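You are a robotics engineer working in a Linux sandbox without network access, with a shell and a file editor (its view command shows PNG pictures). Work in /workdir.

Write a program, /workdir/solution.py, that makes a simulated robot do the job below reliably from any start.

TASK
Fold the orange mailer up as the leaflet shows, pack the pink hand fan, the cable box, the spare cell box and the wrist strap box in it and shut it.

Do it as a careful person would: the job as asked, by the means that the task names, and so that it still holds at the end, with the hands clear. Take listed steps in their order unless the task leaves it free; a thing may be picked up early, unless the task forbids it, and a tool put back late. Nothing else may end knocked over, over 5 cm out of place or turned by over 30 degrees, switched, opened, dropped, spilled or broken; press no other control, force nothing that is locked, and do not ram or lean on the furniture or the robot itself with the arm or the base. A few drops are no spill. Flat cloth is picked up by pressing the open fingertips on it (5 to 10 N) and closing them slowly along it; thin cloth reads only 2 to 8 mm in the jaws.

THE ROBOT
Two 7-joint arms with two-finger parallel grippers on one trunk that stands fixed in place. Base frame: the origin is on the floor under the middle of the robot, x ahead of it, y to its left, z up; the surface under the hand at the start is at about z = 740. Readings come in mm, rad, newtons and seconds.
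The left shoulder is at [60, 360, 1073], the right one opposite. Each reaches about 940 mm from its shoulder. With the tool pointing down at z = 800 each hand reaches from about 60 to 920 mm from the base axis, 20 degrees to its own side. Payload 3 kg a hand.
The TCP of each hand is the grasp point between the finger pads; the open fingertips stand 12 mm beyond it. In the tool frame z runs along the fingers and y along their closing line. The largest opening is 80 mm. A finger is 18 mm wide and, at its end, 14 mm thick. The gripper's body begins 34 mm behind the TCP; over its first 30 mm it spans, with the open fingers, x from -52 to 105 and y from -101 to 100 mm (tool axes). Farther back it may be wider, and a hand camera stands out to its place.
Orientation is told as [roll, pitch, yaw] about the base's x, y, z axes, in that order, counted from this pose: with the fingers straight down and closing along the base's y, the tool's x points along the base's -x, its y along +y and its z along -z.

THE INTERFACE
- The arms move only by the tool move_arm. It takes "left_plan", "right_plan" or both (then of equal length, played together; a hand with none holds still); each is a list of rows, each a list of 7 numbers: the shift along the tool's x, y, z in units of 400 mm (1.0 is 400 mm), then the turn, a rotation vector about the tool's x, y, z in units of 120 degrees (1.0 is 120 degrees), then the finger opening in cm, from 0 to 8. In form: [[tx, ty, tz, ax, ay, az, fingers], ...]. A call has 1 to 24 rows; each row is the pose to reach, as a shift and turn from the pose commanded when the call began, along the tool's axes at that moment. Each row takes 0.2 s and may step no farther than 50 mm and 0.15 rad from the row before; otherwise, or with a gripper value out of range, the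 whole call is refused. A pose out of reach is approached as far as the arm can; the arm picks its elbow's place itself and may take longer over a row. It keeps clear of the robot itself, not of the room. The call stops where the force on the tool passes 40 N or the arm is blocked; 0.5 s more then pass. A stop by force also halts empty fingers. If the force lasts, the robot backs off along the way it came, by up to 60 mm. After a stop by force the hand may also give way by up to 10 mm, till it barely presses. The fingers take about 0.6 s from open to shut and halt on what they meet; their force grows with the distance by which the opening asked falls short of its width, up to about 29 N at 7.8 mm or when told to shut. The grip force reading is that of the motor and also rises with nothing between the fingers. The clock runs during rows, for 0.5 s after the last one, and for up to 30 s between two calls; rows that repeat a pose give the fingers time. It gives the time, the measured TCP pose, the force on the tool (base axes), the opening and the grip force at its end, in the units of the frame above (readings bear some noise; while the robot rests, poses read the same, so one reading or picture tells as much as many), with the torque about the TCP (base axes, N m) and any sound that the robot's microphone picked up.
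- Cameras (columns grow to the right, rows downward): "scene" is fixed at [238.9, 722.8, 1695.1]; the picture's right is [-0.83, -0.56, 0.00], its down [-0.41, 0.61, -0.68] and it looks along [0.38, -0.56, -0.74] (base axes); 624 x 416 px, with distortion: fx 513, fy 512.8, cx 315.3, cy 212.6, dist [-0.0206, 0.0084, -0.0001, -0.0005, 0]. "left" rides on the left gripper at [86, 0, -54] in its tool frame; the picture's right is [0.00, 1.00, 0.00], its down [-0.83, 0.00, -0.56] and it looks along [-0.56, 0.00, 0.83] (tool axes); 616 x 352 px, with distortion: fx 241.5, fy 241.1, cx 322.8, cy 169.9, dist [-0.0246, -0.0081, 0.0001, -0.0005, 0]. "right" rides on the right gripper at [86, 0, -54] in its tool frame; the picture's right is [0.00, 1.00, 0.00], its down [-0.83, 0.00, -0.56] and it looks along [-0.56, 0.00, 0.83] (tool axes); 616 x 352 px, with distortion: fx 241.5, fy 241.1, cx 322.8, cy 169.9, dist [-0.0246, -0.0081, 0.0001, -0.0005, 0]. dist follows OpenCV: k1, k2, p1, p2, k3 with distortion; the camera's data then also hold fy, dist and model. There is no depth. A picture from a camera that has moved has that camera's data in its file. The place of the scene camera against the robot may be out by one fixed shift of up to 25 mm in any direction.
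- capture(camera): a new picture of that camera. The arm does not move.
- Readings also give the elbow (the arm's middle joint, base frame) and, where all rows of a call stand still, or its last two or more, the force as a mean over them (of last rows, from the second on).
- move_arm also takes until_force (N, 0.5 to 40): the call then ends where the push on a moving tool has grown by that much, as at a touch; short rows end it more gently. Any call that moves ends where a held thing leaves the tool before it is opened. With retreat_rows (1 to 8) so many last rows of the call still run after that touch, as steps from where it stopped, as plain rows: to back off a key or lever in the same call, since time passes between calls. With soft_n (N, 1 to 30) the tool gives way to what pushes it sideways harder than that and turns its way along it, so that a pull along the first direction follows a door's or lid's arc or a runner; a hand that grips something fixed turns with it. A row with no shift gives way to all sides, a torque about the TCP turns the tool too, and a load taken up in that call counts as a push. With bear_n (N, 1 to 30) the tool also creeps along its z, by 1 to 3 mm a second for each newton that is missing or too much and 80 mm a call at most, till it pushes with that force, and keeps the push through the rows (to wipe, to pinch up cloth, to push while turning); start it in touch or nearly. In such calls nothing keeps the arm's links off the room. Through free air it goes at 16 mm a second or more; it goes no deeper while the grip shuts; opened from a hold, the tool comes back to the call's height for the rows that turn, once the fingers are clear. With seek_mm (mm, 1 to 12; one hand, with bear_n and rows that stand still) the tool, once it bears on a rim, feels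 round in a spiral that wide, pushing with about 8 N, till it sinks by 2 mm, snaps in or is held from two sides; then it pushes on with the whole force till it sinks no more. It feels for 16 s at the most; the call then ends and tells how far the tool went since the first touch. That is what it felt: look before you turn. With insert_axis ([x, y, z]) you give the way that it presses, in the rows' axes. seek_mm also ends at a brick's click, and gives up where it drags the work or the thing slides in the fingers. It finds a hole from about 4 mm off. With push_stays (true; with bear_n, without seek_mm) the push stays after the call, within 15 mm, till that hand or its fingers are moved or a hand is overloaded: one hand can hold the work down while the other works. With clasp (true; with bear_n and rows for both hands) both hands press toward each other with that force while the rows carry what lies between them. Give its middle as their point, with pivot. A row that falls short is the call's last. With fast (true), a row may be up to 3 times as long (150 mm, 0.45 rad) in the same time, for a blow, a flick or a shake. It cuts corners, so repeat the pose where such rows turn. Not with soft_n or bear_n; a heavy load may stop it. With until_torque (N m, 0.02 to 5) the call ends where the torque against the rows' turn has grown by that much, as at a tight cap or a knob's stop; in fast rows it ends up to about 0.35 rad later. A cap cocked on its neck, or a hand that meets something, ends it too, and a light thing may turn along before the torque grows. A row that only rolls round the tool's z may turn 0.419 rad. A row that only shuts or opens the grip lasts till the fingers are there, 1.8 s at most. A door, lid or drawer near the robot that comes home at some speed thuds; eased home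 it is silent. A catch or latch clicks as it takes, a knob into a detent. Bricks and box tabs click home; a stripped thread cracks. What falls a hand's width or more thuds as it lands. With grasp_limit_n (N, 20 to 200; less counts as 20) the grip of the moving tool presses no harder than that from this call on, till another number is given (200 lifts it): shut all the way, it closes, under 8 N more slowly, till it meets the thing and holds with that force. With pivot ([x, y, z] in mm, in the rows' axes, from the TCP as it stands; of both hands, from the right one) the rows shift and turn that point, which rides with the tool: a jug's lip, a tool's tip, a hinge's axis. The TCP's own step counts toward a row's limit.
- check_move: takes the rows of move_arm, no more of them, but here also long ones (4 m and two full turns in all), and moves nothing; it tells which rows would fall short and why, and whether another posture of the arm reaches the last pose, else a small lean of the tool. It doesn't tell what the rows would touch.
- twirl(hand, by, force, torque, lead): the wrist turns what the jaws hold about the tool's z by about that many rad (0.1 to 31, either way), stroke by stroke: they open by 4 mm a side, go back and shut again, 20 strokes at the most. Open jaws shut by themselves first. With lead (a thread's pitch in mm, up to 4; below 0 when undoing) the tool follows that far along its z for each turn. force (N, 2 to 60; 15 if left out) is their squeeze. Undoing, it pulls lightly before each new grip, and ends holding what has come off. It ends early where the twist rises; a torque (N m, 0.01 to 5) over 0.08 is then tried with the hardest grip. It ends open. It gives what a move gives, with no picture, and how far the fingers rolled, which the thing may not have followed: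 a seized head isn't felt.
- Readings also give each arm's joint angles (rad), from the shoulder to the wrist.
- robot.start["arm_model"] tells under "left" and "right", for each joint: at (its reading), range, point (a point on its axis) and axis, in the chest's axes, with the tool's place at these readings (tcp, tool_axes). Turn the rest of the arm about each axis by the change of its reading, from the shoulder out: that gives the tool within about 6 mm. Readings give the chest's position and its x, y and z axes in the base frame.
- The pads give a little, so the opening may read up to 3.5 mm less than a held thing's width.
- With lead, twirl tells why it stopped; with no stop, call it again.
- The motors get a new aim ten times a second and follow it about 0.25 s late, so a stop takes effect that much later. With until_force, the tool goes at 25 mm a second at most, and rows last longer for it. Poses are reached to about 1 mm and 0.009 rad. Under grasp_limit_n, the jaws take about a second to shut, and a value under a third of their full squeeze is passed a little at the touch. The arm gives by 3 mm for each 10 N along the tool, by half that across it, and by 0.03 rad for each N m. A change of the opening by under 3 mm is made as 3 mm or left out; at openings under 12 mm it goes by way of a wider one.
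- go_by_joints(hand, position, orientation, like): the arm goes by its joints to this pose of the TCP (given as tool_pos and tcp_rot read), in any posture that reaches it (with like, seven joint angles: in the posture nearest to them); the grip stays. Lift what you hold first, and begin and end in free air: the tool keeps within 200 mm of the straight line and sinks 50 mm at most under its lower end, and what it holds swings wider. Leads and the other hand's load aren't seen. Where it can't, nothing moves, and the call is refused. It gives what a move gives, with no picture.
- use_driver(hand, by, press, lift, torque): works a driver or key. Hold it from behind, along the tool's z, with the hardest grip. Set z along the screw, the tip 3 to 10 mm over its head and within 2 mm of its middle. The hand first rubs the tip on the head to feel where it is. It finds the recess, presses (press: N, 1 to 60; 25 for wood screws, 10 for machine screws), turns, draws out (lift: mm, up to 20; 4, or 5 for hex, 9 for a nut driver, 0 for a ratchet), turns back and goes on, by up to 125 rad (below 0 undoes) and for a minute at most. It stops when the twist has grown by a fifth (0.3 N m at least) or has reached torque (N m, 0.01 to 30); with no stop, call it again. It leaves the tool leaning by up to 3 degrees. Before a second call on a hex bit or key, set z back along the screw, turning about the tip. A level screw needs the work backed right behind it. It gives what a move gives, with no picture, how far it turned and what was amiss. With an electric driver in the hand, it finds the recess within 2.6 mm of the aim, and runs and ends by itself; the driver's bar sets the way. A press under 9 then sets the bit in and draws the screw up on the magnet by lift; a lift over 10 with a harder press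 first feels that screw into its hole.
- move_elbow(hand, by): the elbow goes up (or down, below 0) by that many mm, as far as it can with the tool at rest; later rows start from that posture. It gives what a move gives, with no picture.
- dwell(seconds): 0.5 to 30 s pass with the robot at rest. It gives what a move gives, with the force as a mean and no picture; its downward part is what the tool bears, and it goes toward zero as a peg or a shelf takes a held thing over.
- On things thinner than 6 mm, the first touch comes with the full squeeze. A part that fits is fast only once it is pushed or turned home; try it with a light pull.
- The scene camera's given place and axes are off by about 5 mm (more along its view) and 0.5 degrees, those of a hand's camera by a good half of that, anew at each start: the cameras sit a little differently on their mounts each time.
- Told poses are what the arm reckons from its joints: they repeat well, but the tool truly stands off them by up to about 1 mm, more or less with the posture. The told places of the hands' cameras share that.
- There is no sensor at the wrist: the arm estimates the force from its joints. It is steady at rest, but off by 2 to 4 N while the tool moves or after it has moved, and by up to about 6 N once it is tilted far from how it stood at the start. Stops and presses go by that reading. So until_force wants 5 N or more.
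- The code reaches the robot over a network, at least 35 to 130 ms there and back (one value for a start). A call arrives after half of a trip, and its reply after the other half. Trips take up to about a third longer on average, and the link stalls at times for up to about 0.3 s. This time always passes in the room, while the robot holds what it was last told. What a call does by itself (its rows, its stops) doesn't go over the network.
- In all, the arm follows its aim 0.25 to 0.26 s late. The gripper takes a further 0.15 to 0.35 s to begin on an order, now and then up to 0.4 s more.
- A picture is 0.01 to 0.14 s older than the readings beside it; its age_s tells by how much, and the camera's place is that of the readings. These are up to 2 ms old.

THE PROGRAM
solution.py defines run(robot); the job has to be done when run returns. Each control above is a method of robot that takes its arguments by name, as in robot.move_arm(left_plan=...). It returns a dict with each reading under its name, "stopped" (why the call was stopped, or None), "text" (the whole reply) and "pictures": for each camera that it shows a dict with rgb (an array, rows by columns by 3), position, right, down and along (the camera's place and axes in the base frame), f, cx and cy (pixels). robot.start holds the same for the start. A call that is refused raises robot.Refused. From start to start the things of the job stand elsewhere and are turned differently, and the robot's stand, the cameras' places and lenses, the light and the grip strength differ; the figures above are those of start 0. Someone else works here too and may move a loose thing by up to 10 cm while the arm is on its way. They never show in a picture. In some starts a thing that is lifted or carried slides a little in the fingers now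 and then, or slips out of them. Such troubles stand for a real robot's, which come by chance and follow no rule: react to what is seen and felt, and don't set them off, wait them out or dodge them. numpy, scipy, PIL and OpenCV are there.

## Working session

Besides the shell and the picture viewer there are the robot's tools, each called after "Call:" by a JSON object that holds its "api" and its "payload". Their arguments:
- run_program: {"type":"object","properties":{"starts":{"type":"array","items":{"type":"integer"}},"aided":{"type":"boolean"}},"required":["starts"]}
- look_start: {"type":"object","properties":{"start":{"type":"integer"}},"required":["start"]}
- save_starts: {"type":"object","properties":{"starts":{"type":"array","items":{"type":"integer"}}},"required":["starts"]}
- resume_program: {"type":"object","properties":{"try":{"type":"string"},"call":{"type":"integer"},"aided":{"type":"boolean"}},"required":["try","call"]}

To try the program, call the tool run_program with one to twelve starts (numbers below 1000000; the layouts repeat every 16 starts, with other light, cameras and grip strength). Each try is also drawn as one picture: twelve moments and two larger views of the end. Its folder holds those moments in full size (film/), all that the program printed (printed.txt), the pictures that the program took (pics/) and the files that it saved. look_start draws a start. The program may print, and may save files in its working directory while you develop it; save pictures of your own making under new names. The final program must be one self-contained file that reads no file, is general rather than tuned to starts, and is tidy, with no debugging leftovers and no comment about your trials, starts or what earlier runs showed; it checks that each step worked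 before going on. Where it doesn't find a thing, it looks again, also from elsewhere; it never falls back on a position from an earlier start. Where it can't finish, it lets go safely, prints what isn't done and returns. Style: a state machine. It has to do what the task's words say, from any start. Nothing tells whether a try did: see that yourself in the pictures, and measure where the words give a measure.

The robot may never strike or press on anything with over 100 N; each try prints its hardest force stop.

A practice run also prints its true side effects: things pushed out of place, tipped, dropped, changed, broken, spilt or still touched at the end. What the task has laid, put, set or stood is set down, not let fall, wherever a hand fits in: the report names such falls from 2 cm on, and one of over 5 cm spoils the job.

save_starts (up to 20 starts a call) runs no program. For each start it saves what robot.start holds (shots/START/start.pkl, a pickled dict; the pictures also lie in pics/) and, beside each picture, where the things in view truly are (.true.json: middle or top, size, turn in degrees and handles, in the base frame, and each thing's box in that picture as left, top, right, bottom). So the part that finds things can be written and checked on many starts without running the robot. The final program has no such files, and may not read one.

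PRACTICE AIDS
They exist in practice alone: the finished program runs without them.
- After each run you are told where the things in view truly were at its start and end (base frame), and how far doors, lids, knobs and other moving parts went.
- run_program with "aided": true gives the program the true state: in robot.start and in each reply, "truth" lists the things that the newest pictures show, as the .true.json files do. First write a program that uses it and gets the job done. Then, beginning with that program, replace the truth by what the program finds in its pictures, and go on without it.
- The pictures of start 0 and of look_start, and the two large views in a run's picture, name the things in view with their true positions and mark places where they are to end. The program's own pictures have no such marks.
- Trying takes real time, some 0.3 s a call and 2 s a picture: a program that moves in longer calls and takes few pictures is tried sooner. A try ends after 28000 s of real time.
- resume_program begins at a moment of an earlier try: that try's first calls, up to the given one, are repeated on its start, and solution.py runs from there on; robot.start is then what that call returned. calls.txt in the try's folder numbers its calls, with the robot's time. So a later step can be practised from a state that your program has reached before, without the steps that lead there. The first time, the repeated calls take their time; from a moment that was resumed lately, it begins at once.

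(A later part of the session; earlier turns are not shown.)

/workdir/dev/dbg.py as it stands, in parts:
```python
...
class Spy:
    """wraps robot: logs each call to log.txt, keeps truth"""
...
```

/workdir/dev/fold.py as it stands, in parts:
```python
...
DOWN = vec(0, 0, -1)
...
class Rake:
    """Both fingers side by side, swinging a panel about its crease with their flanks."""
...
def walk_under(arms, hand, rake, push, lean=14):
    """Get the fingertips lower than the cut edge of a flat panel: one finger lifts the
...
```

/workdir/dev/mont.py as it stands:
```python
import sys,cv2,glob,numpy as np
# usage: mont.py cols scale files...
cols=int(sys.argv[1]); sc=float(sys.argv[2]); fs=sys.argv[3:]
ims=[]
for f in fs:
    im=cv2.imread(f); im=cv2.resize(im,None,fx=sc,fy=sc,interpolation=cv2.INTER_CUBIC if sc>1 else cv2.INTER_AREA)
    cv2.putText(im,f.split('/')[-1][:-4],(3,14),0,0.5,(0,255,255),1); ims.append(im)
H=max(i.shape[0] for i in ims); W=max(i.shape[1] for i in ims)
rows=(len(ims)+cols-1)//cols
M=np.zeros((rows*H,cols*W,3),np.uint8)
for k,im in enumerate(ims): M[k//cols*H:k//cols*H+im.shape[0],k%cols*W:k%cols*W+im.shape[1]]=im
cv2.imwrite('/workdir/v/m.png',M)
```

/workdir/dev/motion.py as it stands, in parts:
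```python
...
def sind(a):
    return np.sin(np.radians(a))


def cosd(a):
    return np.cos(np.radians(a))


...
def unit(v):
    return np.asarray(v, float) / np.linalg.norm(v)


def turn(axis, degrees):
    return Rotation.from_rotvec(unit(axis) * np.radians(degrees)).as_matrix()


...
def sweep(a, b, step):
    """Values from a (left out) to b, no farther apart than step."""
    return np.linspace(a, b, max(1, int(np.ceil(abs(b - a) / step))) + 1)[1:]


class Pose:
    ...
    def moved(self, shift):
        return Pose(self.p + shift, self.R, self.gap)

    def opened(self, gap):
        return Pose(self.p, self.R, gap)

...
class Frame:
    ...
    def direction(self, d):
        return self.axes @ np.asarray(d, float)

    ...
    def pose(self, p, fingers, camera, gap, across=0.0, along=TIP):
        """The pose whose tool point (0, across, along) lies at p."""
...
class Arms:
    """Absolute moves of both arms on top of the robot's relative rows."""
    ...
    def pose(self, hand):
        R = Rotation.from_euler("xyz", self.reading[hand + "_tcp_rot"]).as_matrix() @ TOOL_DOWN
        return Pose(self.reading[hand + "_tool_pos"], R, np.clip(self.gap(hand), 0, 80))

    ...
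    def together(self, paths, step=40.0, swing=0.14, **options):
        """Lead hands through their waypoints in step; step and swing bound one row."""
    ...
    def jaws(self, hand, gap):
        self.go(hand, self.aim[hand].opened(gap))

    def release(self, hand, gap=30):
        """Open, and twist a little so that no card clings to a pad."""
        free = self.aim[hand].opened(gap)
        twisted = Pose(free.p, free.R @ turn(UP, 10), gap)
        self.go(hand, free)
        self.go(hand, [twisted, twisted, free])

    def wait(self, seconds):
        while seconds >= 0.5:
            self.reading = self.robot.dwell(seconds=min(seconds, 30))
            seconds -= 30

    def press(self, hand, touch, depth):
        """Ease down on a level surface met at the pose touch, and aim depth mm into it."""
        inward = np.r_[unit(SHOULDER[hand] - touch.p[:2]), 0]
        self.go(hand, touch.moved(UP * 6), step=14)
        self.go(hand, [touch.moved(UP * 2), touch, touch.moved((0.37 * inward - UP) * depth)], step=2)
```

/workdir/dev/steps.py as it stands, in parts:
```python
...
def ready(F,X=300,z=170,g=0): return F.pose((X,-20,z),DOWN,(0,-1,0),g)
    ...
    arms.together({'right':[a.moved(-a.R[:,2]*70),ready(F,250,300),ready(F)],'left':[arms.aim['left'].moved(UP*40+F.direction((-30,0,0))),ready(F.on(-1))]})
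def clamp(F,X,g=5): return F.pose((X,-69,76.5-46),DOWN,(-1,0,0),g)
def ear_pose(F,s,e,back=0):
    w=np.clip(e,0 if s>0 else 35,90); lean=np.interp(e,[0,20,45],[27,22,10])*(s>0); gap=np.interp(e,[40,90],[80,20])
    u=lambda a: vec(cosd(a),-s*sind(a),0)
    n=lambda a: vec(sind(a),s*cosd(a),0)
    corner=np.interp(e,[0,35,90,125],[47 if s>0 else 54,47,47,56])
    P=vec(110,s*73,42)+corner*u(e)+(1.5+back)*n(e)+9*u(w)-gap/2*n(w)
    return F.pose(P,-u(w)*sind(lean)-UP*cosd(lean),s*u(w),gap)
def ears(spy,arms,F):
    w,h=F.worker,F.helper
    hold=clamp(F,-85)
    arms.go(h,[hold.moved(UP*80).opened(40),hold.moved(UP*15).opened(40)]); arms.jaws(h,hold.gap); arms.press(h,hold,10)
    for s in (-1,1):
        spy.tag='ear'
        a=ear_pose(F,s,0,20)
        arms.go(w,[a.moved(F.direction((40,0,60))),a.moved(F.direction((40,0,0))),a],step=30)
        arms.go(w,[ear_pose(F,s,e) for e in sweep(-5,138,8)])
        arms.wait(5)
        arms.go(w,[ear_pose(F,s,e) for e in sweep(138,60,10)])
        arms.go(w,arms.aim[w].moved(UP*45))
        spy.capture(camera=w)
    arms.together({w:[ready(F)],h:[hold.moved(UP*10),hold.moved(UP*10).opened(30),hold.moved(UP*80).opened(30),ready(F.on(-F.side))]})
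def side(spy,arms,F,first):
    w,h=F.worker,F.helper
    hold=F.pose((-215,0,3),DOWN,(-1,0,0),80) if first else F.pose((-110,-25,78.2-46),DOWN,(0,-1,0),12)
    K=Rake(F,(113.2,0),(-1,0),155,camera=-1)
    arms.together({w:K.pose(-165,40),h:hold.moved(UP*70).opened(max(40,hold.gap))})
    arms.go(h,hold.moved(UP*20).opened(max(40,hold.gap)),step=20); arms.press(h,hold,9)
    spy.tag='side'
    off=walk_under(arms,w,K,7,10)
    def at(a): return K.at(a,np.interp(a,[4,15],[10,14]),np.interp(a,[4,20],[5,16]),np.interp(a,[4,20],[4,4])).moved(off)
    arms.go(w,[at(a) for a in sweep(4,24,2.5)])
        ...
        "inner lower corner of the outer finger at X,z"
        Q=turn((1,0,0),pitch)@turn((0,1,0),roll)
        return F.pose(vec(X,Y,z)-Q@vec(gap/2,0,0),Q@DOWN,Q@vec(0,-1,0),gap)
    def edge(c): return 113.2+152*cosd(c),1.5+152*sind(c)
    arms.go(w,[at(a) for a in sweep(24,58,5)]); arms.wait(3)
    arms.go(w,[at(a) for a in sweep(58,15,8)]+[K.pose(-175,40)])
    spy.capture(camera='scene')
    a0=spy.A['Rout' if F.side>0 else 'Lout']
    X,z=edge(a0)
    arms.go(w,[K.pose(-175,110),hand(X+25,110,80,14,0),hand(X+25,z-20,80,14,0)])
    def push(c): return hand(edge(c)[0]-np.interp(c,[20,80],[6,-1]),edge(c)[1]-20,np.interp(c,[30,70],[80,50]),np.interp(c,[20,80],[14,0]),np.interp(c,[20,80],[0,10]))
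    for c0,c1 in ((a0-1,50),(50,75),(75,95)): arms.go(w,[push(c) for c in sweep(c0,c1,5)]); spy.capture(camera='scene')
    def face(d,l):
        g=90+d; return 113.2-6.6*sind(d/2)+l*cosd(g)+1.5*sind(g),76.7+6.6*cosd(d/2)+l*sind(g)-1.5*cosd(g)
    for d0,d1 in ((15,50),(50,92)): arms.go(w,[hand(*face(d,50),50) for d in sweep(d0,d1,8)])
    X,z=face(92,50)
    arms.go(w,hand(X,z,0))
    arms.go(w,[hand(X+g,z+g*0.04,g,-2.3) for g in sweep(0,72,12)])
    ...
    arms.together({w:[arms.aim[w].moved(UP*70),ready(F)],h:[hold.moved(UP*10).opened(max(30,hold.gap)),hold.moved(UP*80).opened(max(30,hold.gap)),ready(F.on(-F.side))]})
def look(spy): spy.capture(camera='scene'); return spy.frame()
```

```bash
cd /workdir; dev/l | tail -n +25 | cut -c1-210
```

```text
27  l[-183.6,-0.5,17.1]F[4,2,29]g60 r[-12.7,-145.5,122.5]F[-4,4,0]g3 Lbe=-9 lid=20
28  r[-13.3,63.5,248.1]F[0,-2,3]g3 Lbe=-1 Lw=6 lid=11 tuck=18
29  r[-12.9,63.3,247.2]F[-1,-1,0]g30 lid=8 tuck=12
30  r[-13.0,63.6,247.6]F[-1,1,-1]g30 tuck=11
31  l[-295.6,-18.8,182.1]F[0,0,0]g0 r[304.2,-17.4,181.7]F[0,0,1]g0 M[504,9,741]-90t0 Ltop=0
33  l[-85.1,-69.5,57.5]F[-1,0,0]g40 B=82
34  l[-84.3,-71.7,57.3]F[-2,0,-1]g4 M[506,10,741]-90t0 F=87
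35  l[-84.4,-71.2,48.9]F[-1,0,0]g4 B=81
36  l[-83.9,-71.7,42.0]F[-2,0,24]g4 F=85
37 ear r[148.8,-57.7,53.6]F[0,0,1]g80 Rbe=-1
38  r[60.1,-26.1,54.1]F[1,2,-1]g20 Rfe=138 HH-5:wrist/Body
39  l[-83.9,-71.7,42.0]F[-2,0,24]g4 r[60.1,-26.1,54.1]F[1,2,0]g20 
40  r[115.7,-12.3,53.7]F[-2,0,1]g56 Rfe=80 HH3:wrist/Body
41  r[115.6,-12.2,98.8]F[0,-1,0]g56 
43 ear r[172.2,53.4,52.7]F[0,1,0]g80 
44  r[65.3,9.8,53.7]F[0,0,-2]g20 M[514,15,741]-86t0 B=82 F=83 Rbe=37 HH-3:wrist/Body
45  l[-84.1,-73.0,41.6]F[0,3,20]g6 r[65.5,9.8,53.8]F[1,0,-1]g20 
46  r[120.9,-8.1,53.8]F[-3,1,0]g56 Rfe=67 HH3:wrist/Body
47  r[122.0,-8.6,98.6]F[-1,0,0]g56 
49  l[-84.0,-71.0,49.7]F[-1,1,0]g4 r[281.6,-36.2,171.4]F[0,1,-1]g0 M[510,14,745]-87t3 B=81 F=84 !stopped in row 6 (left hand): the held thing left the tool; the commanded pose is now the measured one
50  l[-296.4,-10.2,182.1]F[-1,0,-1]g0 r[302.9,-41.9,182.1]F[0,0,0]g0 M[510,14,741]-87t0 
52  l[-215.5,-0.8,84.6]F[-1,1,-1]g80 r[287.2,-0.2,51.8]F[0,0,1]g50 
53  l[-214.9,0.2,34.8]F[0,1,0]g80 
54  l[-215.1,0.5,20.7]F[-1,0,0]g80 
55  l[-215.2,-0.0,15.0]F[-2,2,20]g80 
56 side r[286.7,0.8,18.2]F[-1,1,1]g50 
57  r[287.1,1.2,12.3]F[0,0,7]g50 
58  r[280.6,0.1,12.5]F[8,1,0]g50 
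59  r[279.7,-0.3,18.6]F[7,-1,0]g50 M[510,15,741]-87t0 Rin=6 Rtop=6
60  r[263.9,-0.4,59.2]F[5,0,1]g50 Rin=16 Rout=5 Rtop=18
61  r[204.6,-0.5,127.8]F[2,1,-1]g50 M[510,16,765]-87t8 Lin=2 Lout=2 Ltop=4 Rbe=39 Rin=14 Rout=17 Rtop=40
62  l[-213.3,-0.1,15.0]F[-2,2,20]g80 r[204.8,-0.5,127.7]F[2,0,-1]g50 
63  r[298.0,0.1,52.3]F[-2,0,-1]g50 M[510,15,741]-87t0 Lin=0 Lout=0 Ltop=-0 Rbe=37 Rin=4 Rout=5 Rtop=19
65  r[254.7,0.1,25.4]F[-1,1,0]g80 Rout=3 Rtop=18 !stops so far: 1,the hardest at 190 N  !stopped in row 17 (right hand): the force on the tool passed its limit at 190 N (the readings are from after the stop); t
```

```bash
cd /workdir; cp solution.py dev/exp_full2.py; cat > solution.py <<'E'
import sys
sys.path.insert(0,'/workdir/dev')
from steps import *
def run(robot):
    spy=Spy(robot); arms=Arms(spy); F=look(spy); w='right'
    try:
        for e in sweep(-5,100,8):
            spy.tag=f'{e:.0f}'; arms.go(w,ear_pose(F,1,e)); spy.capture(camera=w)
    except StepFailed as e: print(e)
E
```

```text
(no output)
```

Call:
{"api": "resume_program", "payload": {"try": "036_start1", "call": 68, "aided": true}}

```text
start 1: the program ran to its end; ended at 185 s after 29 calls; force stops 0; side effects: sample box front is still touched; sample box right back ear is still touched; picture: runs/037_start1/film.png
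truly, at the start (base frame, mm): orange mailer middle [543.0, -7.0, 741.0], turned -86.0 degrees; pink hand fan middle [473.0, 368.0, 765.0], turned 31.0 degrees; orange mailer inside top [547.0, -7.0, 743.0], turned -86.0 degrees; cable box middle [439.0, -328.0, 750.0], turned -8.0 degrees; spare cell box middle [602.0, -362.0, 752.0], turned 18.0 degrees; wrist strap box middle [810.0, -205.0, 749.0], turned 50.0 degrees; orange mailer left outer wall middle [534.0, 144.0, 741.0], turned to 0.0 degrees (shut 90.0, open 0.0); orange mailer left back ear middle [639.0, 141.0, 741.0], turned to 0.0 degrees (shut 90.0, open 0.0); orange mailer left wall top middle [531.0, 185.0, 741.0], turned to 0.0 degrees (shut 90.0, open 0.0); orange mailer left inner wall middle [529.0, 225.0, 741.0], turned to 0.0 degrees (shut 90.0, open 0.0); orange mailer left front ear middle [429.0, 128.0, 741.0], turned to -0.0 degrees (shut 90.0, open 0.0); orange mailer left lid wing middle [747.0, 136.0, 741.0], turned to 0.0 degrees (shut 90.0, open 0.0); orange mailer back wall middle [649.0, 0.0, 741.0], turned to -0.0 degrees (shut 90.0, open 0.0); orange mailer front wall middle [437.0, -13.0, 741.0], turned to 0.0 degrees (shut 90.0, open 0.0); orange mailer lid middle [754.0, 6.0, 741.0], turned to -0.0 degrees (shut 90.0, open 0.0); orange mailer right inner wall middle [557.0, -239.0, 741.0], turned to 0.0 degrees (shut 90.0, open 0.0)
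truly, at the end (base frame, mm): orange mailer middle [507.0, 10.0, 742.0], turned -90.0 degrees; pink hand fan middle [473.0, 368.0, 765.0], turned 31.0 degrees; orange mailer inside top [511.0, 10.0, 743.0], turned -90.0 degrees; spare cell box middle [602.0, -362.0, 752.0], turned 18.0 degrees; wrist strap box middle [810.0, -205.0, 749.0], turned 50.0 degrees; orange mailer right back ear middle [547.0, -94.0, 780.0], turned to 100.8 degrees (shut 90.0, open 0.0); orange mailer left front ear middle [431.0, 151.0, 777.0], turned to -6.2 degrees (shut 90.0, open 0.0); orange mailer right front ear middle [465.0, -105.0, 780.0], turned to 80.4 degrees (shut 90.0, open 0.0); orange mailer right outer wall middle [506.0, -141.0, 742.0], turned to 0.0 degrees (shut 90.0, open 0.0); orange mailer front wall middle [434.0, 10.0, 779.0], turned to 84.8 degrees (shut 90.0, open 0.0); orange mailer left outer wall middle [507.0, 161.0, 742.0], turned to 0.0 degrees (shut 90.0, open 0.0); orange mailer back wall middle [578.0, 9.0, 779.0], turned to 86.3 degrees (shut 90.0, open 0.0); orange mailer right wall top middle [506.0, -182.0, 742.0], turned to -0.0 degrees (shut 90.0, open 0.0); orange mailer right lid wing middle [577.0, -121.0, 885.0], turned to -1.5 degrees (shut 90.0, open 0.0); orange mailer left wall top middle [507.0, 202.0, 742.0], turned to 0.1 degrees (shut 90.0, open 0.0); orange mailer lid middle [577.0, 9.0, 884.0], turned to 6.4 degrees (shut 90.0, open 0.0)
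truly, parts that move: orange mailer left outer wall turns from 90 (shut) to 0 (open) degrees: 0 at the start, -0.7 to 0 on the way, 0 at the end; orange mailer left back ear turns from 90 (shut) to 0 (open) degrees: 0 at the start, -9 to 0.1 on the way, -1.3 at the end; orange mailer left wall top turns from 90 (shut) to 0 (open) degrees: 0 at the start, 0 to 1.8 on the way, 0.1 at the end; orange mailer left inner wall turns from 90 (shut) to 0 (open) degrees: 0 at the start, 0 to 0.1 on the way, 0.1 at the end; orange mailer left front ear turns from 90 (shut) to 0 (open) degrees: -0 at the start, -6.2 to -0 on the way, -6.2 at the end; orange mailer left lid wing turns from 90 (shut) to 0 (open) degrees: 0 at the start, -5 to 6.4 on the way, 6.4 at the end; orange mailer back wall turns from 90 (shut) to 0 (open) degrees: -0 at the start, -0.1 to 140.3 on the way, 86.3 at the end; orange mailer front wall turns from 90 (shut) to 0 (open) degrees: 0 at the start, 0 to 86.6 on the way, 84.8 at the end
```

```bash
cd /workdir; dev/l | cut -c1-210; d=$(ls -d runs/*|tail -1); python3 dev/mont.py 3 0.7 $(ls $d/pics/*right.png | sed -n '3p;5p;7p;9p;11p;13p')
```

```text
runs/037_start1
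0  l[-83.8,-71.4,41.9]F[-2,0,23]g4 r[172.1,53.4,52.7]F[0,1,0]g80 M[506,10,741]-90t0 B=80 F=85 Lbe=-1 Lfe=-6 Lw=6 Rbe=-1 Rfe=80
2 2 r[170.0,31.8,52.2]F[-1,1,0]g80 B=82 Rbe=7
4 10 r[163.4,24.9,52.9]F[1,0,-1]g80 B=86 Rbe=9
6 18 r[155.8,17.5,52.7]F[0,2,0]g80 B=90 Rbe=14
8 25 r[148.1,13.5,52.9]F[-1,1,0]g80 Rbe=21 Rfe=87
10 32 r[139.3,9.2,53.4]F[2,1,0]g80 Rbe=29 Rfe=107
12 40 r[130.3,6.9,53.9]F[1,3,-1]g80 B=89 Rbe=38 Rfe=125 Rw=-2
14 48 r[124.3,7.6,53.8]F[1,2,0]g70 Rbe=46 Rfe=126
16 55 r[118.6,8.9,53.6]F[0,2,1]g63 Rbe=54
18 62 r[115.0,10.3,53.4]F[1,1,0]g53 Rbe=61 Rfe=122
20 70 r[110.3,12.2,53.5]F[1,1,-1]g44 Rbe=70 Rfe=80
22 78 r[107.1,13.4,54.2]F[0,0,0]g35 Rbe=77
24 85 r[103.6,14.9,53.7]F[1,0,-2]g26 B=87 Rbe=85
26 92 r[99.8,14.7,54.2]F[0,0,0]g20 Rbe=92
28 100 r[92.8,13.2,53.7]F[2,1,-1]g20 Rbe=101 lid=6
```

View /workdir/v/m.png

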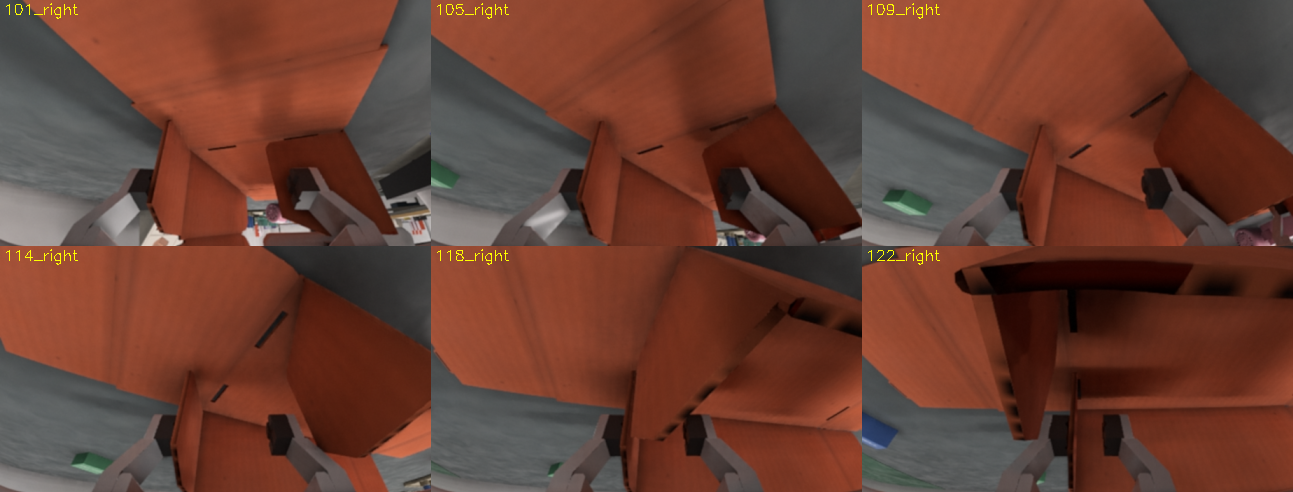

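```bash
cd /workdir
python3 - <<'E'
s=open('dev/steps.py').read()
s=s.replace("gap=np.interp(e,[40,90],[80,20])","gap=np.interp(e,[40,90],[80 if s>0 else 36,20])")
s=s.replace("    for s in (-1,1):\n        spy.tag='ear'","    for s in (1,-1):\n        spy.tag='ear'")
s=s.replace("a=ear_pose(F,s,0,20)","a=ear_pose(F,s,0,20 if s>0 else 16)")
s=s.replace("arms.go(w,[a.moved(F.direction((40,0,60))),a.moved(F.direction((40,0,0))),a],step=30)","arms.go(w,[a.moved(F.direction((40,0,60))),a.moved(F.direction((40,0,0))),a] if s>0 else [a.moved(UP*45),a],step=30)")
s=s.replace("sweep(138,60,10)","sweep(138,70,10)")
s=s.replace("    arms.together({w:[ready(F)],h:[hold.moved(UP*10),hold.moved(UP*10).opened(30),hold.moved(UP*80).opened(30),ready(F.on(-F.side))]})","    arms.jaws(h,30)\n    arms.together({w:[F.pose((230,-60,110),DOWN,(0,-1,0),0),ready(F)],h:[hold.moved(UP*70).opened(30),F.pose((-230,-80,110),DOWN,(-1,-1,0),0),ready(F.on(-F.side))]})")
s=s.replace("X,z=edge(a0)\n","a0+=(spy.A['Rin' if F.side>0 else 'Lin']+spy.A['Rtop' if F.side>0 else 'Ltop'])/2\n    X,z=edge(a0); assert z>30\n")
s=s.replace("np.interp(a,[4,15],[10,14])","np.interp(a,[4,15,30],[10,24,30])")
open('dev/steps.py','w').write(s)
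E
cat > solution.py <<'E'
import sys
sys.path.insert(0,'/workdir/dev')
from steps import *
def run(robot):
    spy=Spy(robot); arms=Arms(spy)
    try:
        ears(spy,arms,look(spy))
        ears(spy,arms,look(spy).on(-1))
        side(spy,arms,look(spy),True)
        look(spy)
    except StepFailed as e: print(e)
E
```

```text
(no output)
```

Call:
{"api": "resume_program", "payload": {"try": "036_start1", "call": 56, "aided": true}}

```text
start 1: the program ran to its end; ended at 269 s after 54 calls; force stops 1, the hardest at 40 N; side effects: none; picture: runs/038_start1/film.png
truly, at the start (base frame, mm): orange mailer middle [543.0, -7.0, 741.0], turned -86.0 degrees; pink hand fan middle [473.0, 368.0, 765.0], turned 31.0 degrees; orange mailer inside top [547.0, -7.0, 743.0], turned -86.0 degrees; cable box middle [439.0, -328.0, 750.0], turned -8.0 degrees; spare cell box middle [602.0, -362.0, 752.0], turned 18.0 degrees; wrist strap box middle [810.0, -205.0, 749.0], turned 50.0 degrees; orange mailer left outer wall middle [534.0, 144.0, 741.0], turned to 0.0 degrees (shut 90.0, open 0.0); orange mailer left back ear middle [639.0, 141.0, 741.0], turned to 0.0 degrees (shut 90.0, open 0.0); orange mailer left wall top middle [531.0, 185.0, 741.0], turned to 0.0 degrees (shut 90.0, open 0.0); orange mailer left inner wall middle [529.0, 225.0, 741.0], turned to 0.0 degrees (shut 90.0, open 0.0); orange mailer left front ear middle [429.0, 128.0, 741.0], turned to -0.0 degrees (shut 90.0, open 0.0); orange mailer left lid wing middle [747.0, 136.0, 741.0], turned to 0.0 degrees (shut 90.0, open 0.0); orange mailer back wall middle [649.0, 0.0, 741.0], turned to -0.0 degrees (shut 90.0, open 0.0); orange mailer front wall middle [437.0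, -13.0, 741.0], turned to 0.0 degrees (shut 90.0, open 0.0); orange mailer lid middle [754.0, 6.0, 741.0], turned to -0.0 degrees (shut 90.0, open 0.0); orange mailer right inner wall middle [557.0, -239.0, 741.0], turned to 0.0 degrees (shut 90.0, open 0.0)
truly, at the end (base frame, mm): orange mailer middle [512.0, 9.0, 742.0], turned -92.0 degrees; pink hand fan middle [473.0, 368.0, 765.0], turned 31.0 degrees; orange mailer inside top [516.0, 9.0, 743.0], turned -92.0 degrees; cable box middle [439.0, -328.0, 750.0], turned -8.0 degrees; spare cell box middle [602.0, -362.0, 752.0], turned 18.0 degrees; wrist strap box middle [810.0, -205.0, 749.0], turned 50.0 degrees; orange mailer right inner wall middle [503.0, -215.0, 783.0], turned to 1.0 degrees (shut 90.0, open 0.0); orange mailer left inner wall middle [522.0, 241.0, 741.0], turned to 0.2 degrees (shut 90.0, open 0.0); orange mailer left wall top middle [521.0, 201.0, 742.0], turned to -0.2 degrees (shut 90.0, open 0.0); orange mailer right wall top middle [504.0, -178.0, 768.0], turned to 0.8 degrees (shut 90.0, open 0.0); orange mailer left outer wall middle [519.0, 160.0, 742.0], turned to 0.0 degrees (shut 90.0, open 0.0); orange mailer right outer wall middle [506.0, -140.0, 754.0], turned to 19.7 degrees (shut 90.0, open 0.0); orange mailer left back ear middle [563.0, 126.0, 782.0], turned to 72.8 degrees (shut 90.0, open 0.0); orange mailer left front ear middle [476.0, 124.0, 780.0], turned to 84.4 degrees (shut 90.0, open 0.0); orange mailer right back ear middle [552.0, -109.0, 782.0], turned to 77.9 degrees (shut 90.0, open 0.0); orange mailer right front ear middle [466.0, -104.0, 780.0], turned to 80.8 degrees (shut 90.0, open 0.0)
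truly, parts that move: orange mailer left outer wall turns from 90 (shut) to 0 (open) degrees: 0 at the start, -0.7 to 5.3 on the way, 0 at the end; orange mailer left back ear turns from 90 (shut) to 0 (open) degrees: 0 at the start, -9 to 126.2 on the way, 72.8 at the end; orange mailer left wall top turns from 90 (shut) to 0 (open) degrees: 0 at the start, -0.2 to 1.8 on the way, -0.2 at the end; orange mailer left inner wall turns from 90 (shut) to 0 (open) degrees: 0 at the start, 0 to 0.3 on the way, 0.2 at the end; orange mailer left front ear turns from 90 (shut) to 0 (open) degrees: -0 at the start, -6.2 to 145.5 on the way, 84.4 at the end; orange mailer left lid wing turns from 90 (shut) to 0 (open) degrees: 0 at the start, -5 to 6.8 on the way, 6.8 at the end; orange mailer back wall turns from 90 (shut) to 0 (open) degrees: -0 at the start, -0.1 to 140.3 on the way, 81.5 at the end; orange mailer front wall turns from 90 (shut) to 0 (open) degrees: 0 at the start, 0 to 87.8 on the way, 84.9 at the end
stopped in row 3 (left hand): the force on the tool passed its limit at 40 N (the readings are from after the stop); the commanded pose is now the measured one
```

```bash
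cd /workdir; dev/l | cut -c1-200 | grep -E "=|!|HH|M\["
```

```text
0  l[-295.6,-18.8,182.1]F[0,0,0]g0 r[304.1,-17.6,181.8]F[0,0,1]g0 M[504,9,741]-90t0 Lbe=-1 Lfe=-6 Lw=6 Rbe=-1 Rfe=-6 lid=8 tuck=11
2  l[-85.1,-69.0,57.2]F[-1,0,0]g40 B=82 F=84
3  l[-84.1,-71.3,56.8]F[-1,0,-1]g4 M[506,10,741]-90t0 F=87
5  l[-84.2,-71.8,41.8]F[-1,-1,24]g4 B=81 F=85
7  r[60.4,20.9,53.0]F[-1,0,0]g20 B=82 Rbe=135 lid=6 HH-3:wrist/pilot rJ1=2.81
8  l[-84.2,-71.8,41.8]F[-2,-1,24]g4 r[60.0,20.6,53.2]F[-1,0,0]g20  rJ1=2.81
9  r[111.4,9.8,53.5]F[-1,0,1]g44 B=79 Rbe=78 HH3:wrist/Body
11  cap Rw=-1
12 ear r[161.3,-71.9,53.9]F[-1,0,0]g36  rJ1=2.75 rJ7=2.07
13  r[60.6,-26.9,53.8]F[-1,2,0]g19 Rfe=139 HH-5:wrist/Body
15  r[118.9,-17.9,53.9]F[-2,1,-1]g26 Rfe=81 HH3:block/Body
22  r[85.1,-71.4,57.3]F[0,-1,0]g4 M[508,10,741]-90t0 F=88
24  r[84.9,-72.7,42.1]F[0,1,27]g5 F=85
26  l[-64.4,12.5,52.9]F[-1,0,0]g20 M[513,6,741]-93t0 B=83 F=84 Lbe=126 HH-3:pilot/wrist
28  l[-115.5,-1.7,53.3]F[0,1,1]g44 Lbe=73 HH4:Body/wrist
32  l[-62.0,-35.9,53.9]F[-2,1,-1]g20 B=82 Lfe=146 HH-4:Body/block
34  l[-121.3,-30.5,54.0]F[0,1,1]g27 Lfe=85 HH2:Body/block
37  r[83.6,-73.1,41.9]F[0,0,0]g30 M[512,6,741]-92t0 
47  r[279.5,-0.4,19.2]F[8,-1,0]g50 M[513,6,741]-92t0 Rin=5 Rtop=5
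48  r[261.9,0.1,57.8]F[1,1,0]g50 M[512,6,741]-92t0 Rin=11 Rout=13 Rtop=11
49  r[203.2,-1.5,126.7]F[1,1,-1]g50 M[513,7,752]-92t5 Lout=5 Rin=7 Rout=42 Rtop=8
51  r[297.4,-0.0,52.2]F[-1,0,0]g50 M[512,6,741]-92t0 Lout=0 Rin=1 Rout=19 Rtop=1
54  r[220.0,-0.4,61.4]F[-1,1,0]g80 M[512,9,741]-92t0  !stops so far: 1,the hardest at 40 N  !stopped in row 3 (left hand): the force on the tool passed its limit at 40 N (the readings are from after t
```

```bash
cd /workdir; dev/l 15 | cut -c1-330 | grep -E "^(4[0-3]|5[0-4])"; d=$(ls -d runs/*|tail -1); python3 - <<E
import cv2
im=cv2.imread('$d/film.png'); cv2.imwrite('v/m.png',im[600:])
E
```

```text
40  l[-215.7,-0.5,84.8]F[-2,1,0]g80 r[286.8,-0.3,51.5]F[0,1,1]g50 
41  l[-215.7,0.1,34.4]F[-1,-1,1]g80 
42  l[-215.5,0.3,20.7]F[0,0,1]g80 
43  l[-214.9,0.2,15.2]F[2,1,21]g80 
50  l[-214.1,-0.9,15.2]F[2,1,21]g80 r[203.4,-1.5,126.6]F[1,1,-1]g50 
51  r[297.4,-0.0,52.2]F[-1,0,0]g50 M[512,6,741]-92t0 Lout=0 Rin=1 Rout=19 Rtop=1
53  r[244.9,0.1,55.3]F[0,1,0]g80 
54  r[220.0,-0.4,61.4]F[-1,1,0]g80 M[512,9,741]-92t0  !stops so far: 1,the hardest at 40 N  !stopped in row 3 (left hand): the force on the tool passed its limit at 40 N (the readings are from after the stop); the commanded pose is now the mea
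```

View /workdir/v/m.png

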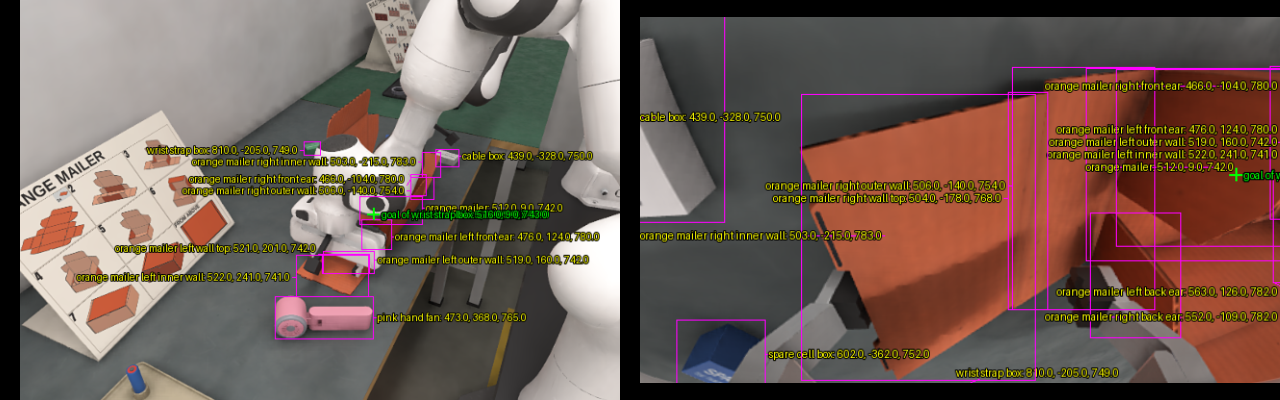

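```bash
cd /workdir
python3 - <<'E'
s=open('dev/steps.py').read()
a=s.index("def side("); b=s.index("def look(")
s=s[:a]+'''def take_clamp(arms,F):
    h=F.helper; hold=clamp(F,-80)
    arms.go(h,[hold.moved(UP*70).opened(40),hold.moved(UP*7).opened(40)],step=25); arms.jaws(h,0); arms.go(h,hold.moved(UP*7).opened(0))
    arms.press(h,hold,9)
def side(spy,arms,F):
    w,h=F.worker,F.helper; S='R' if F.side>0 else 'L'
    K=Rake(F,(113.2,0),(-1,0),155,camera=-1)
    arms.go(w,K.pose(-165,40))
    spy.tag='side'
    off=walk_under(arms,w,K,6,10)
    def at(a): return K.at(a,np.interp(a,[4,15,30],[10,24,30]),np.interp(a,[4,20],[5,16]),4).moved(off)
    arms.go(w,[at(a) for a in sweep(4,24,2.5)]+[at(a) for a in sweep(24,58,5)]); arms.wait(2)
    def hand(X,z,gap,roll=0,pitch=5,Y=0):
        "inner lower corner of the outer finger at X,z"
        Q=turn((1,0,0),pitch)@turn((0,1,0),roll)
        return F.pose(vec(X,Y,z)-Q@vec(gap/2,0,0),Q@DOWN,Q@vec(0,-1,0),gap)
    def edge(c): return 113.2+151*cosd(c),1.5+151*sind(c)
    arms.go(w,[at(a) for a in sweep(58,15,8)]+[K.pose(-175,40)])
    spy.capture(camera='scene')
    arms.go(w,[K.pose(-175,100),hand(285,100,80,14,0),hand(285,35,80,14,0)])
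    def push(c): return hand(edge(c)[0]-np.interp(c,[20,80],[5,2]),edge(c)[1]-22,np.interp(c,[30,70],[80,45]),np.interp(c,[20,80],[14,10]),np.interp(c,[20,80],[0,5]))
    for c0,c1 in ((20,50),(50,75),(75,95)): arms.go(w,[push(c) for c in sweep(c0,c1,5)]); spy.capture(camera='scene')
    def face(d,l):
        g=90+d; return 113.2-6.6*sind(d/2)+l*cosd(g)+1.5*sind(g),76.7+6.6*cosd(d/2)+l*sind(g)-1.5*cosd(g)
    for d0,d1 in ((15,50),(50,92)): arms.go(w,[hand(*face(d,46),40,10) for d in sweep(d0,d1,8)])
    X,z=face(92,46)
    arms.go(w,hand(X,z,0,10))
    def pinch(X,z,B,roll): return hand(B,z-(B-X)*np.tan(np.radians(roll)),(B-X)/cosd(roll),roll)
    arms.go(w,[pinch(X+3,z+18,X+3,10)]+[pinch(X+3,z+18,B,10) for B in sweep(X+3,135,12)])
    spy.capture(camera='scene')
    def roll(d):
        X,z=face(d,np.interp(d,[92,180],[46,42]))
        return pinch(X,max(z,37),np.interp(d,[75,95,110],[135,130,115.5]),np.interp(d,[100,135],[10,0]))
    for d0,d1 in ((72,100),(100,120),(120,150),(150,170)): arms.go(w,[roll(d) for d in sweep(d0,d1,4 if d1<110 else 5)])
    spy.capture(camera=w)
    arms.go(w,hand(110+6,37,12)); arms.wait(1)
    arms.go(w,hand(110,37,0)); arms.wait(1)
    spy.capture(camera=w);spy.capture(camera='scene')
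    arms.release(w,36)
    arms.go(w,[arms.aim[w].moved(UP*70),ready(F)])
def drop_clamp(arms,F):
    h=F.helper
    arms.go(h,arms.aim[h].opened(30)); arms.go(h,clamp(F,-80).moved(UP*4).opened(30)); arms.release(h)
    arms.go(h,[arms.aim[h].moved(UP*70),F.pose((-230,-80,110),DOWN,(-1,-1,0),0),ready(F.on(-F.side))])
'''+s[b:]
s=s.replace("def clamp(F,X,g=5): return F.pose((X,-69,76.5-46),DOWN,(-1,0,0),g)","def clamp(F,X,g=0): return F.pose((X,-69,76.5-46*cosd(6)+21*sind(6)),(sind(6),0,-cosd(6)),(-1,0,0),g)")
s=s.replace("""    hold=clamp(F,-85)
    arms.go(h,[hold.moved(UP*80).opened(40),hold.moved(UP*15).opened(40)]); arms.jaws(h,hold.gap); arms.press(h,hold,10)
""","")
a=s.index("    arms.jaws(h,30)\n"); b=s.index("def take_clamp")
s=s[:a]+"    arms.go(w,[F.pose((230,-60,110),DOWN,(0,-1,0),0),ready(F)])\n"+s[b:]
s=s.replace("""    P=vec(110,s*73,42)+corner*u(e)+(1.5+back)*n(e)+9*u(w)-gap/2*n(w)
    return F.pose(P,-u(w)*sind(lean)-UP*cosd(lean),s*u(w),gap)""","""    Q=turn((0,1,0),np.interp(e,[80,120],[0,10]))
    P=vec(110,s*71,42)+corner*u(e)+(1.5+back)*n(e)+9*u(w)-gap/2*Q@n(w)
    return F.pose(P,Q@(-u(w)*sind(lean)-UP*cosd(lean)),s*u(w),gap)""")
s=s.replace("[47 if s>0 else 54,47,47,56]","[47 if s>0 else 54,47,46,53]")
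s=s.replace("""hold.moved(UP*7).opened(40)],step=25); arms.jaws(h,0); arms.go(h,hold.moved(UP*7).opened(0))
    arms.press(h,hold,9)""","""hold.moved(UP*12).opened(40)],step=25); arms.jaws(h,14)
    arms.go(h,[hold.moved(UP*5).opened(14),hold.moved(UP*1).opened(14)],step=3); arms.jaws(h,0)
    arms.go(h,hold.moved(9*(0.37*np.r_[unit(SHOULDER[h]-hold.p[:2]),0]-UP)),step=2)""")
open('dev/steps.py','w').write(s)
E
cat > solution.py <<'E'
import sys
sys.path.insert(0,'/workdir/dev')
from steps import *
def run(robot):
    spy=Spy(robot); arms=Arms(spy)
    try:
        for sd in (1,-1):
            take_clamp(arms,look(spy).on(sd))
            ears(spy,arms,look(spy).on(sd))
            side(spy,arms,look(spy).on(sd))
            drop_clamp(arms,look(spy).on(sd))
            break
    except StepFailed as e: print(e)
E
```

```text
(no output)
```

Call:
{"api": "resume_program", "payload": {"try": "036_start1", "call": 56, "aided": true}}

```text
start 1: the program ran to its end; ended at 250 s after 62 calls; force stops 0; side effects: none; picture: runs/039_start1/film.png
truly, at the start (base frame, mm): orange mailer middle [543.0, -7.0, 741.0], turned -86.0 degrees; pink hand fan middle [473.0, 368.0, 765.0], turned 31.0 degrees; orange mailer inside top [547.0, -7.0, 743.0], turned -86.0 degrees; cable box middle [439.0, -328.0, 750.0], turned -8.0 degrees; spare cell box middle [602.0, -362.0, 752.0], turned 18.0 degrees; wrist strap box middle [810.0, -205.0, 749.0], turned 50.0 degrees; orange mailer left outer wall middle [534.0, 144.0, 741.0], turned to 0.0 degrees (shut 90.0, open 0.0); orange mailer left back ear middle [639.0, 141.0, 741.0], turned to 0.0 degrees (shut 90.0, open 0.0); orange mailer left wall top middle [531.0, 185.0, 741.0], turned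 to 0.0 degrees (shut 90.0, open 0.0); orange mailer left inner wall middle [529.0, 225.0, 741.0], turned to 0.0 degrees (shut 90.0, open 0.0); orange mailer left front ear middle [429.0, 128.0, 741.0], turned to -0.0 degrees (shut 90.0, open 0.0); orange mailer left lid wing middle [747.0, 136.0, 741.0], turned to 0.0 degrees (shut 90.0, open 0.0); orange mailer back wall middle [649.0, 0.0, 741.0], turned to -0.0 degrees (shut 90.0, open 0.0); orange mailer front wall middle [437.0, -13.0, 741.0], turned to 0.0 degrees (shut 90.0, open 0.0); orange mailer lid middle [754.0, 6.0, 741.0], turned to -0.0 degrees (shut 90.0, open 0.0); orange mailer right inner wall middle [557.0, -239.0, 741.0], turned to 0.0 degrees (shut 90.0, open 0.0)
truly, at the end (base frame, mm): orange mailer middle [504.0, 11.0, 741.0], turned -90.0 degrees; pink hand fan middle [473.0, 368.0, 765.0], turned 31.0 degrees; orange mailer inside top [508.0, 11.0, 743.0], turned -90.0 degrees; cable box middle [439.0, -328.0, 750.0], turned -8.0 degrees; spare cell box middle [602.0, -362.0, 752.0], turned 18.0 degrees; wrist strap box middle [810.0, -205.0, 749.0], turned 50.0 degrees; orange mailer right wall top middle [503.0, -152.0, 802.0], turned to 28.4 degrees (shut 90.0, open 0.0); orange mailer left inner wall middle [504.0, 243.0, 742.0], turned to 0.1 degrees (shut 90.0, open 0.0); orange mailer right inner wall middle [503.0, -121.0, 825.0], turned to 70.7 degrees (shut 90.0, open 0.0); orange mailer left lid wing middle [584.0, 141.0, 884.0], turned to 6.4 degrees (shut 90.0, open 0.0); orange mailer right lid wing middle [588.0, -119.0, 884.0], turned to -1.3 degrees (shut 90.0, open 0.0); orange mailer left wall top middle [504.0, 203.0, 742.0], turned to 0.1 degrees (shut 90.0, open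 0.0); orange mailer left front ear middle [428.0, 152.0, 777.0], turned to -6.2 degrees (shut 90.0, open 0.0); orange mailer right outer wall middle [503.0, -127.0, 770.0], turned to 49.6 degrees (shut 90.0, open 0.0); orange mailer left outer wall middle [504.0, 162.0, 742.0], turned to 0.3 degrees (shut 90.0, open 0.0); orange mailer left back ear middle [579.0, 152.0, 777.0], turned to -1.3 degrees (shut 90.0, open 0.0)
truly, parts that move: orange mailer left outer wall turns from 90 (shut) to 0 (open) degrees: 0 at the start, 0 to 0.4 on the way, 0.3 at the end; orange mailer left back ear turns from 90 (shut) to 0 (open) degrees: 0 at the start, -1.3 to 0 on the way, -1.3 at the end; orange mailer left wall top turns from 90 (shut) to 0 (open) degrees: 0 at the start, 0 to 0.1 on the way, 0.1 at the end; orange mailer left inner wall turns from 90 (shut) to 0 (open) degrees: 0 at the start, 0 to 0.1 on the way, 0.1 at the end; orange mailer left front ear turns from 90 (shut) to 0 (open) degrees: -0 at the start, -6.2 to -0 on the way, -6.2 at the end; orange mailer left lid wing turns from 90 (shut) to 0 (open) degrees: 0 at the start, 0 to 6.4 on the way, 6.4 at the end; orange mailer back wall turns from 90 (shut) to 0 (open) degrees: -0 at the start, -0 to 82.6 on the way, 80.9 at the end; orange mailer front wall turns from 90 (shut) to 0 (open) degrees: 0 at the start, 0 to 89.8 on the way, 85.2 at the end
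```

```bash
cd /workdir; dev/l | cut -c1-200 | grep -E "=|!|HH|M\["
```

```text
0  l[-295.6,-18.8,182.1]F[0,0,0]g0 r[304.1,-17.6,181.8]F[0,0,1]g0 M[504,9,741]-90t0 Lbe=-1 Lfe=-6 Lw=6 Rfe=-6
1  cap Rbe=-1
2  l[-81.9,-69.1,56.1]F[0,0,0]g40 B=82 F=84 lid=8
5  l[-80.3,-69.0,45.5]F[0,0,-1]g3 M[504,10,741]-90t0 B=81 F=90
9  r[64.1,22.4,54.8]F[1,0,1]g20 B=82 Rbe=134 Rw=-1 lid=7
11  r[110.7,9.4,53.2]F[-2,0,0]g44 B=79 Rbe=78
14 ear r[160.8,-69.1,53.7]F[-1,1,1]g36  rJ1=2.75 rJ7=2.06
15  r[63.9,-27.2,55.0]F[1,1,0]g20 M[505,10,741]-90t0 Rfe=140 HH7:block/body
16  l[-81.2,-69.5,43.5]F[2,-1,18]g3 r[64.1,-25.9,55.0]F[0,2,0]g20 M[504,10,741]-90t0 Rfe=139
17  r[117.6,-15.2,53.7]F[-1,1,1]g26 Rfe=81
26  r[279.8,0.3,18.7]F[7,1,1]g50 M[504,11,741]-90t0 Rin=5 Rtop=5
27  r[202.3,-0.9,126.7]F[2,1,0]g50 Rfe=86 Rin=8 Rout=50 Rtop=9
29  r[298.0,-0.5,51.0]F[0,1,0]g50 Rin=1 Rout=23 Rtop=1
31  r[248.9,-0.4,56.2]F[-1,1,1]g80 Rfe=81 Rout=22
32  r[179.8,-1.4,113.1]F[0,0,0]g63 Rfe=86 Rin=4 Rout=45 Rtop=4
34  r[131.2,-1.9,140.3]F[0,1,0]g45 Rbe=83 Rfe=88 Rin=6 Rout=69 Rtop=6
36  r[78.7,-1.7,145.1]F[2,-1,-1]g46 Rbe=91 Rfe=90 Rin=8 Rout=90 Rtop=9
38  r[59.3,-1.5,128.2]F[1,0,3]g40 Rbe=93 Rin=14 Rtop=34 HH11:wrist/body
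39  r[46.3,-1.5,97.8]F[1,0,6]g41 B=76 Rbe=96 Rin=42 Rtop=51 HH-4:wrist/body
40  r[65.0,-1.5,93.4]F[-1,1,3]g0 Rin=45 Rtop=50
41  r[102.7,-1.9,104.1]F[-1,1,0]g71 Rbe=87 Rfe=89 Rin=36 Rout=82 Rtop=47
43  r[96.5,-1.9,81.4]F[-2,0,4]g63 Rin=65 Rout=84 Rtop=40
44  r[93.6,-1.2,69.2]F[-1,1,2]g48 B=77 Rbe=89 Rin=84 Rout=88 Rtop=38
45  r[97.5,-0.9,63.6]F[-2,-2,26]g36 Rin=106 Rtop=30
46  r[99.6,-1.1,59.2]F[-14,-1,24]g32 B=79 Rin=112 Rout=90 Rtop=32
48  r[101.7,-1.2,57.4]F[-20,1,18]g27 Rin=114 Rtop=37
49  l[-80.9,-69.8,43.4]F[2,2,17]g3 r[104.5,-1.2,54.2]F[-13,1,10]g21 B=80 Rin=116 Rtop=44
50  r[105.9,-1.2,53.0]F[-10,2,10]g18 Rtop=48
51  l[-80.9,-69.8,43.4]F[1,0,19]g3 r[110.3,-1.3,50.9]F[-2,0,7]g9 B=82 Rfe=90 Rin=123 Rout=90 Rtop=55
54  r[110.2,-1.7,51.3]F[-2,0,1]g36 Rin=114 Rtop=46
55  r[110.1,-0.4,48.9]F[-2,1,4]g36 M[503,11,741]-90t0 Rtop=47
56  r[301.2,-20.9,181.5]F[-2,0,0]g0 M[504,11,741]-90t0 Rfe=87 Rtop=28
58  l[-81.1,-70.0,43.3]F[1,0,0]g30 B=81 F=85 Rin=71
62  l[-300.2,-19.9,181.5]F[-1,0,0]g0 Rout=50
```

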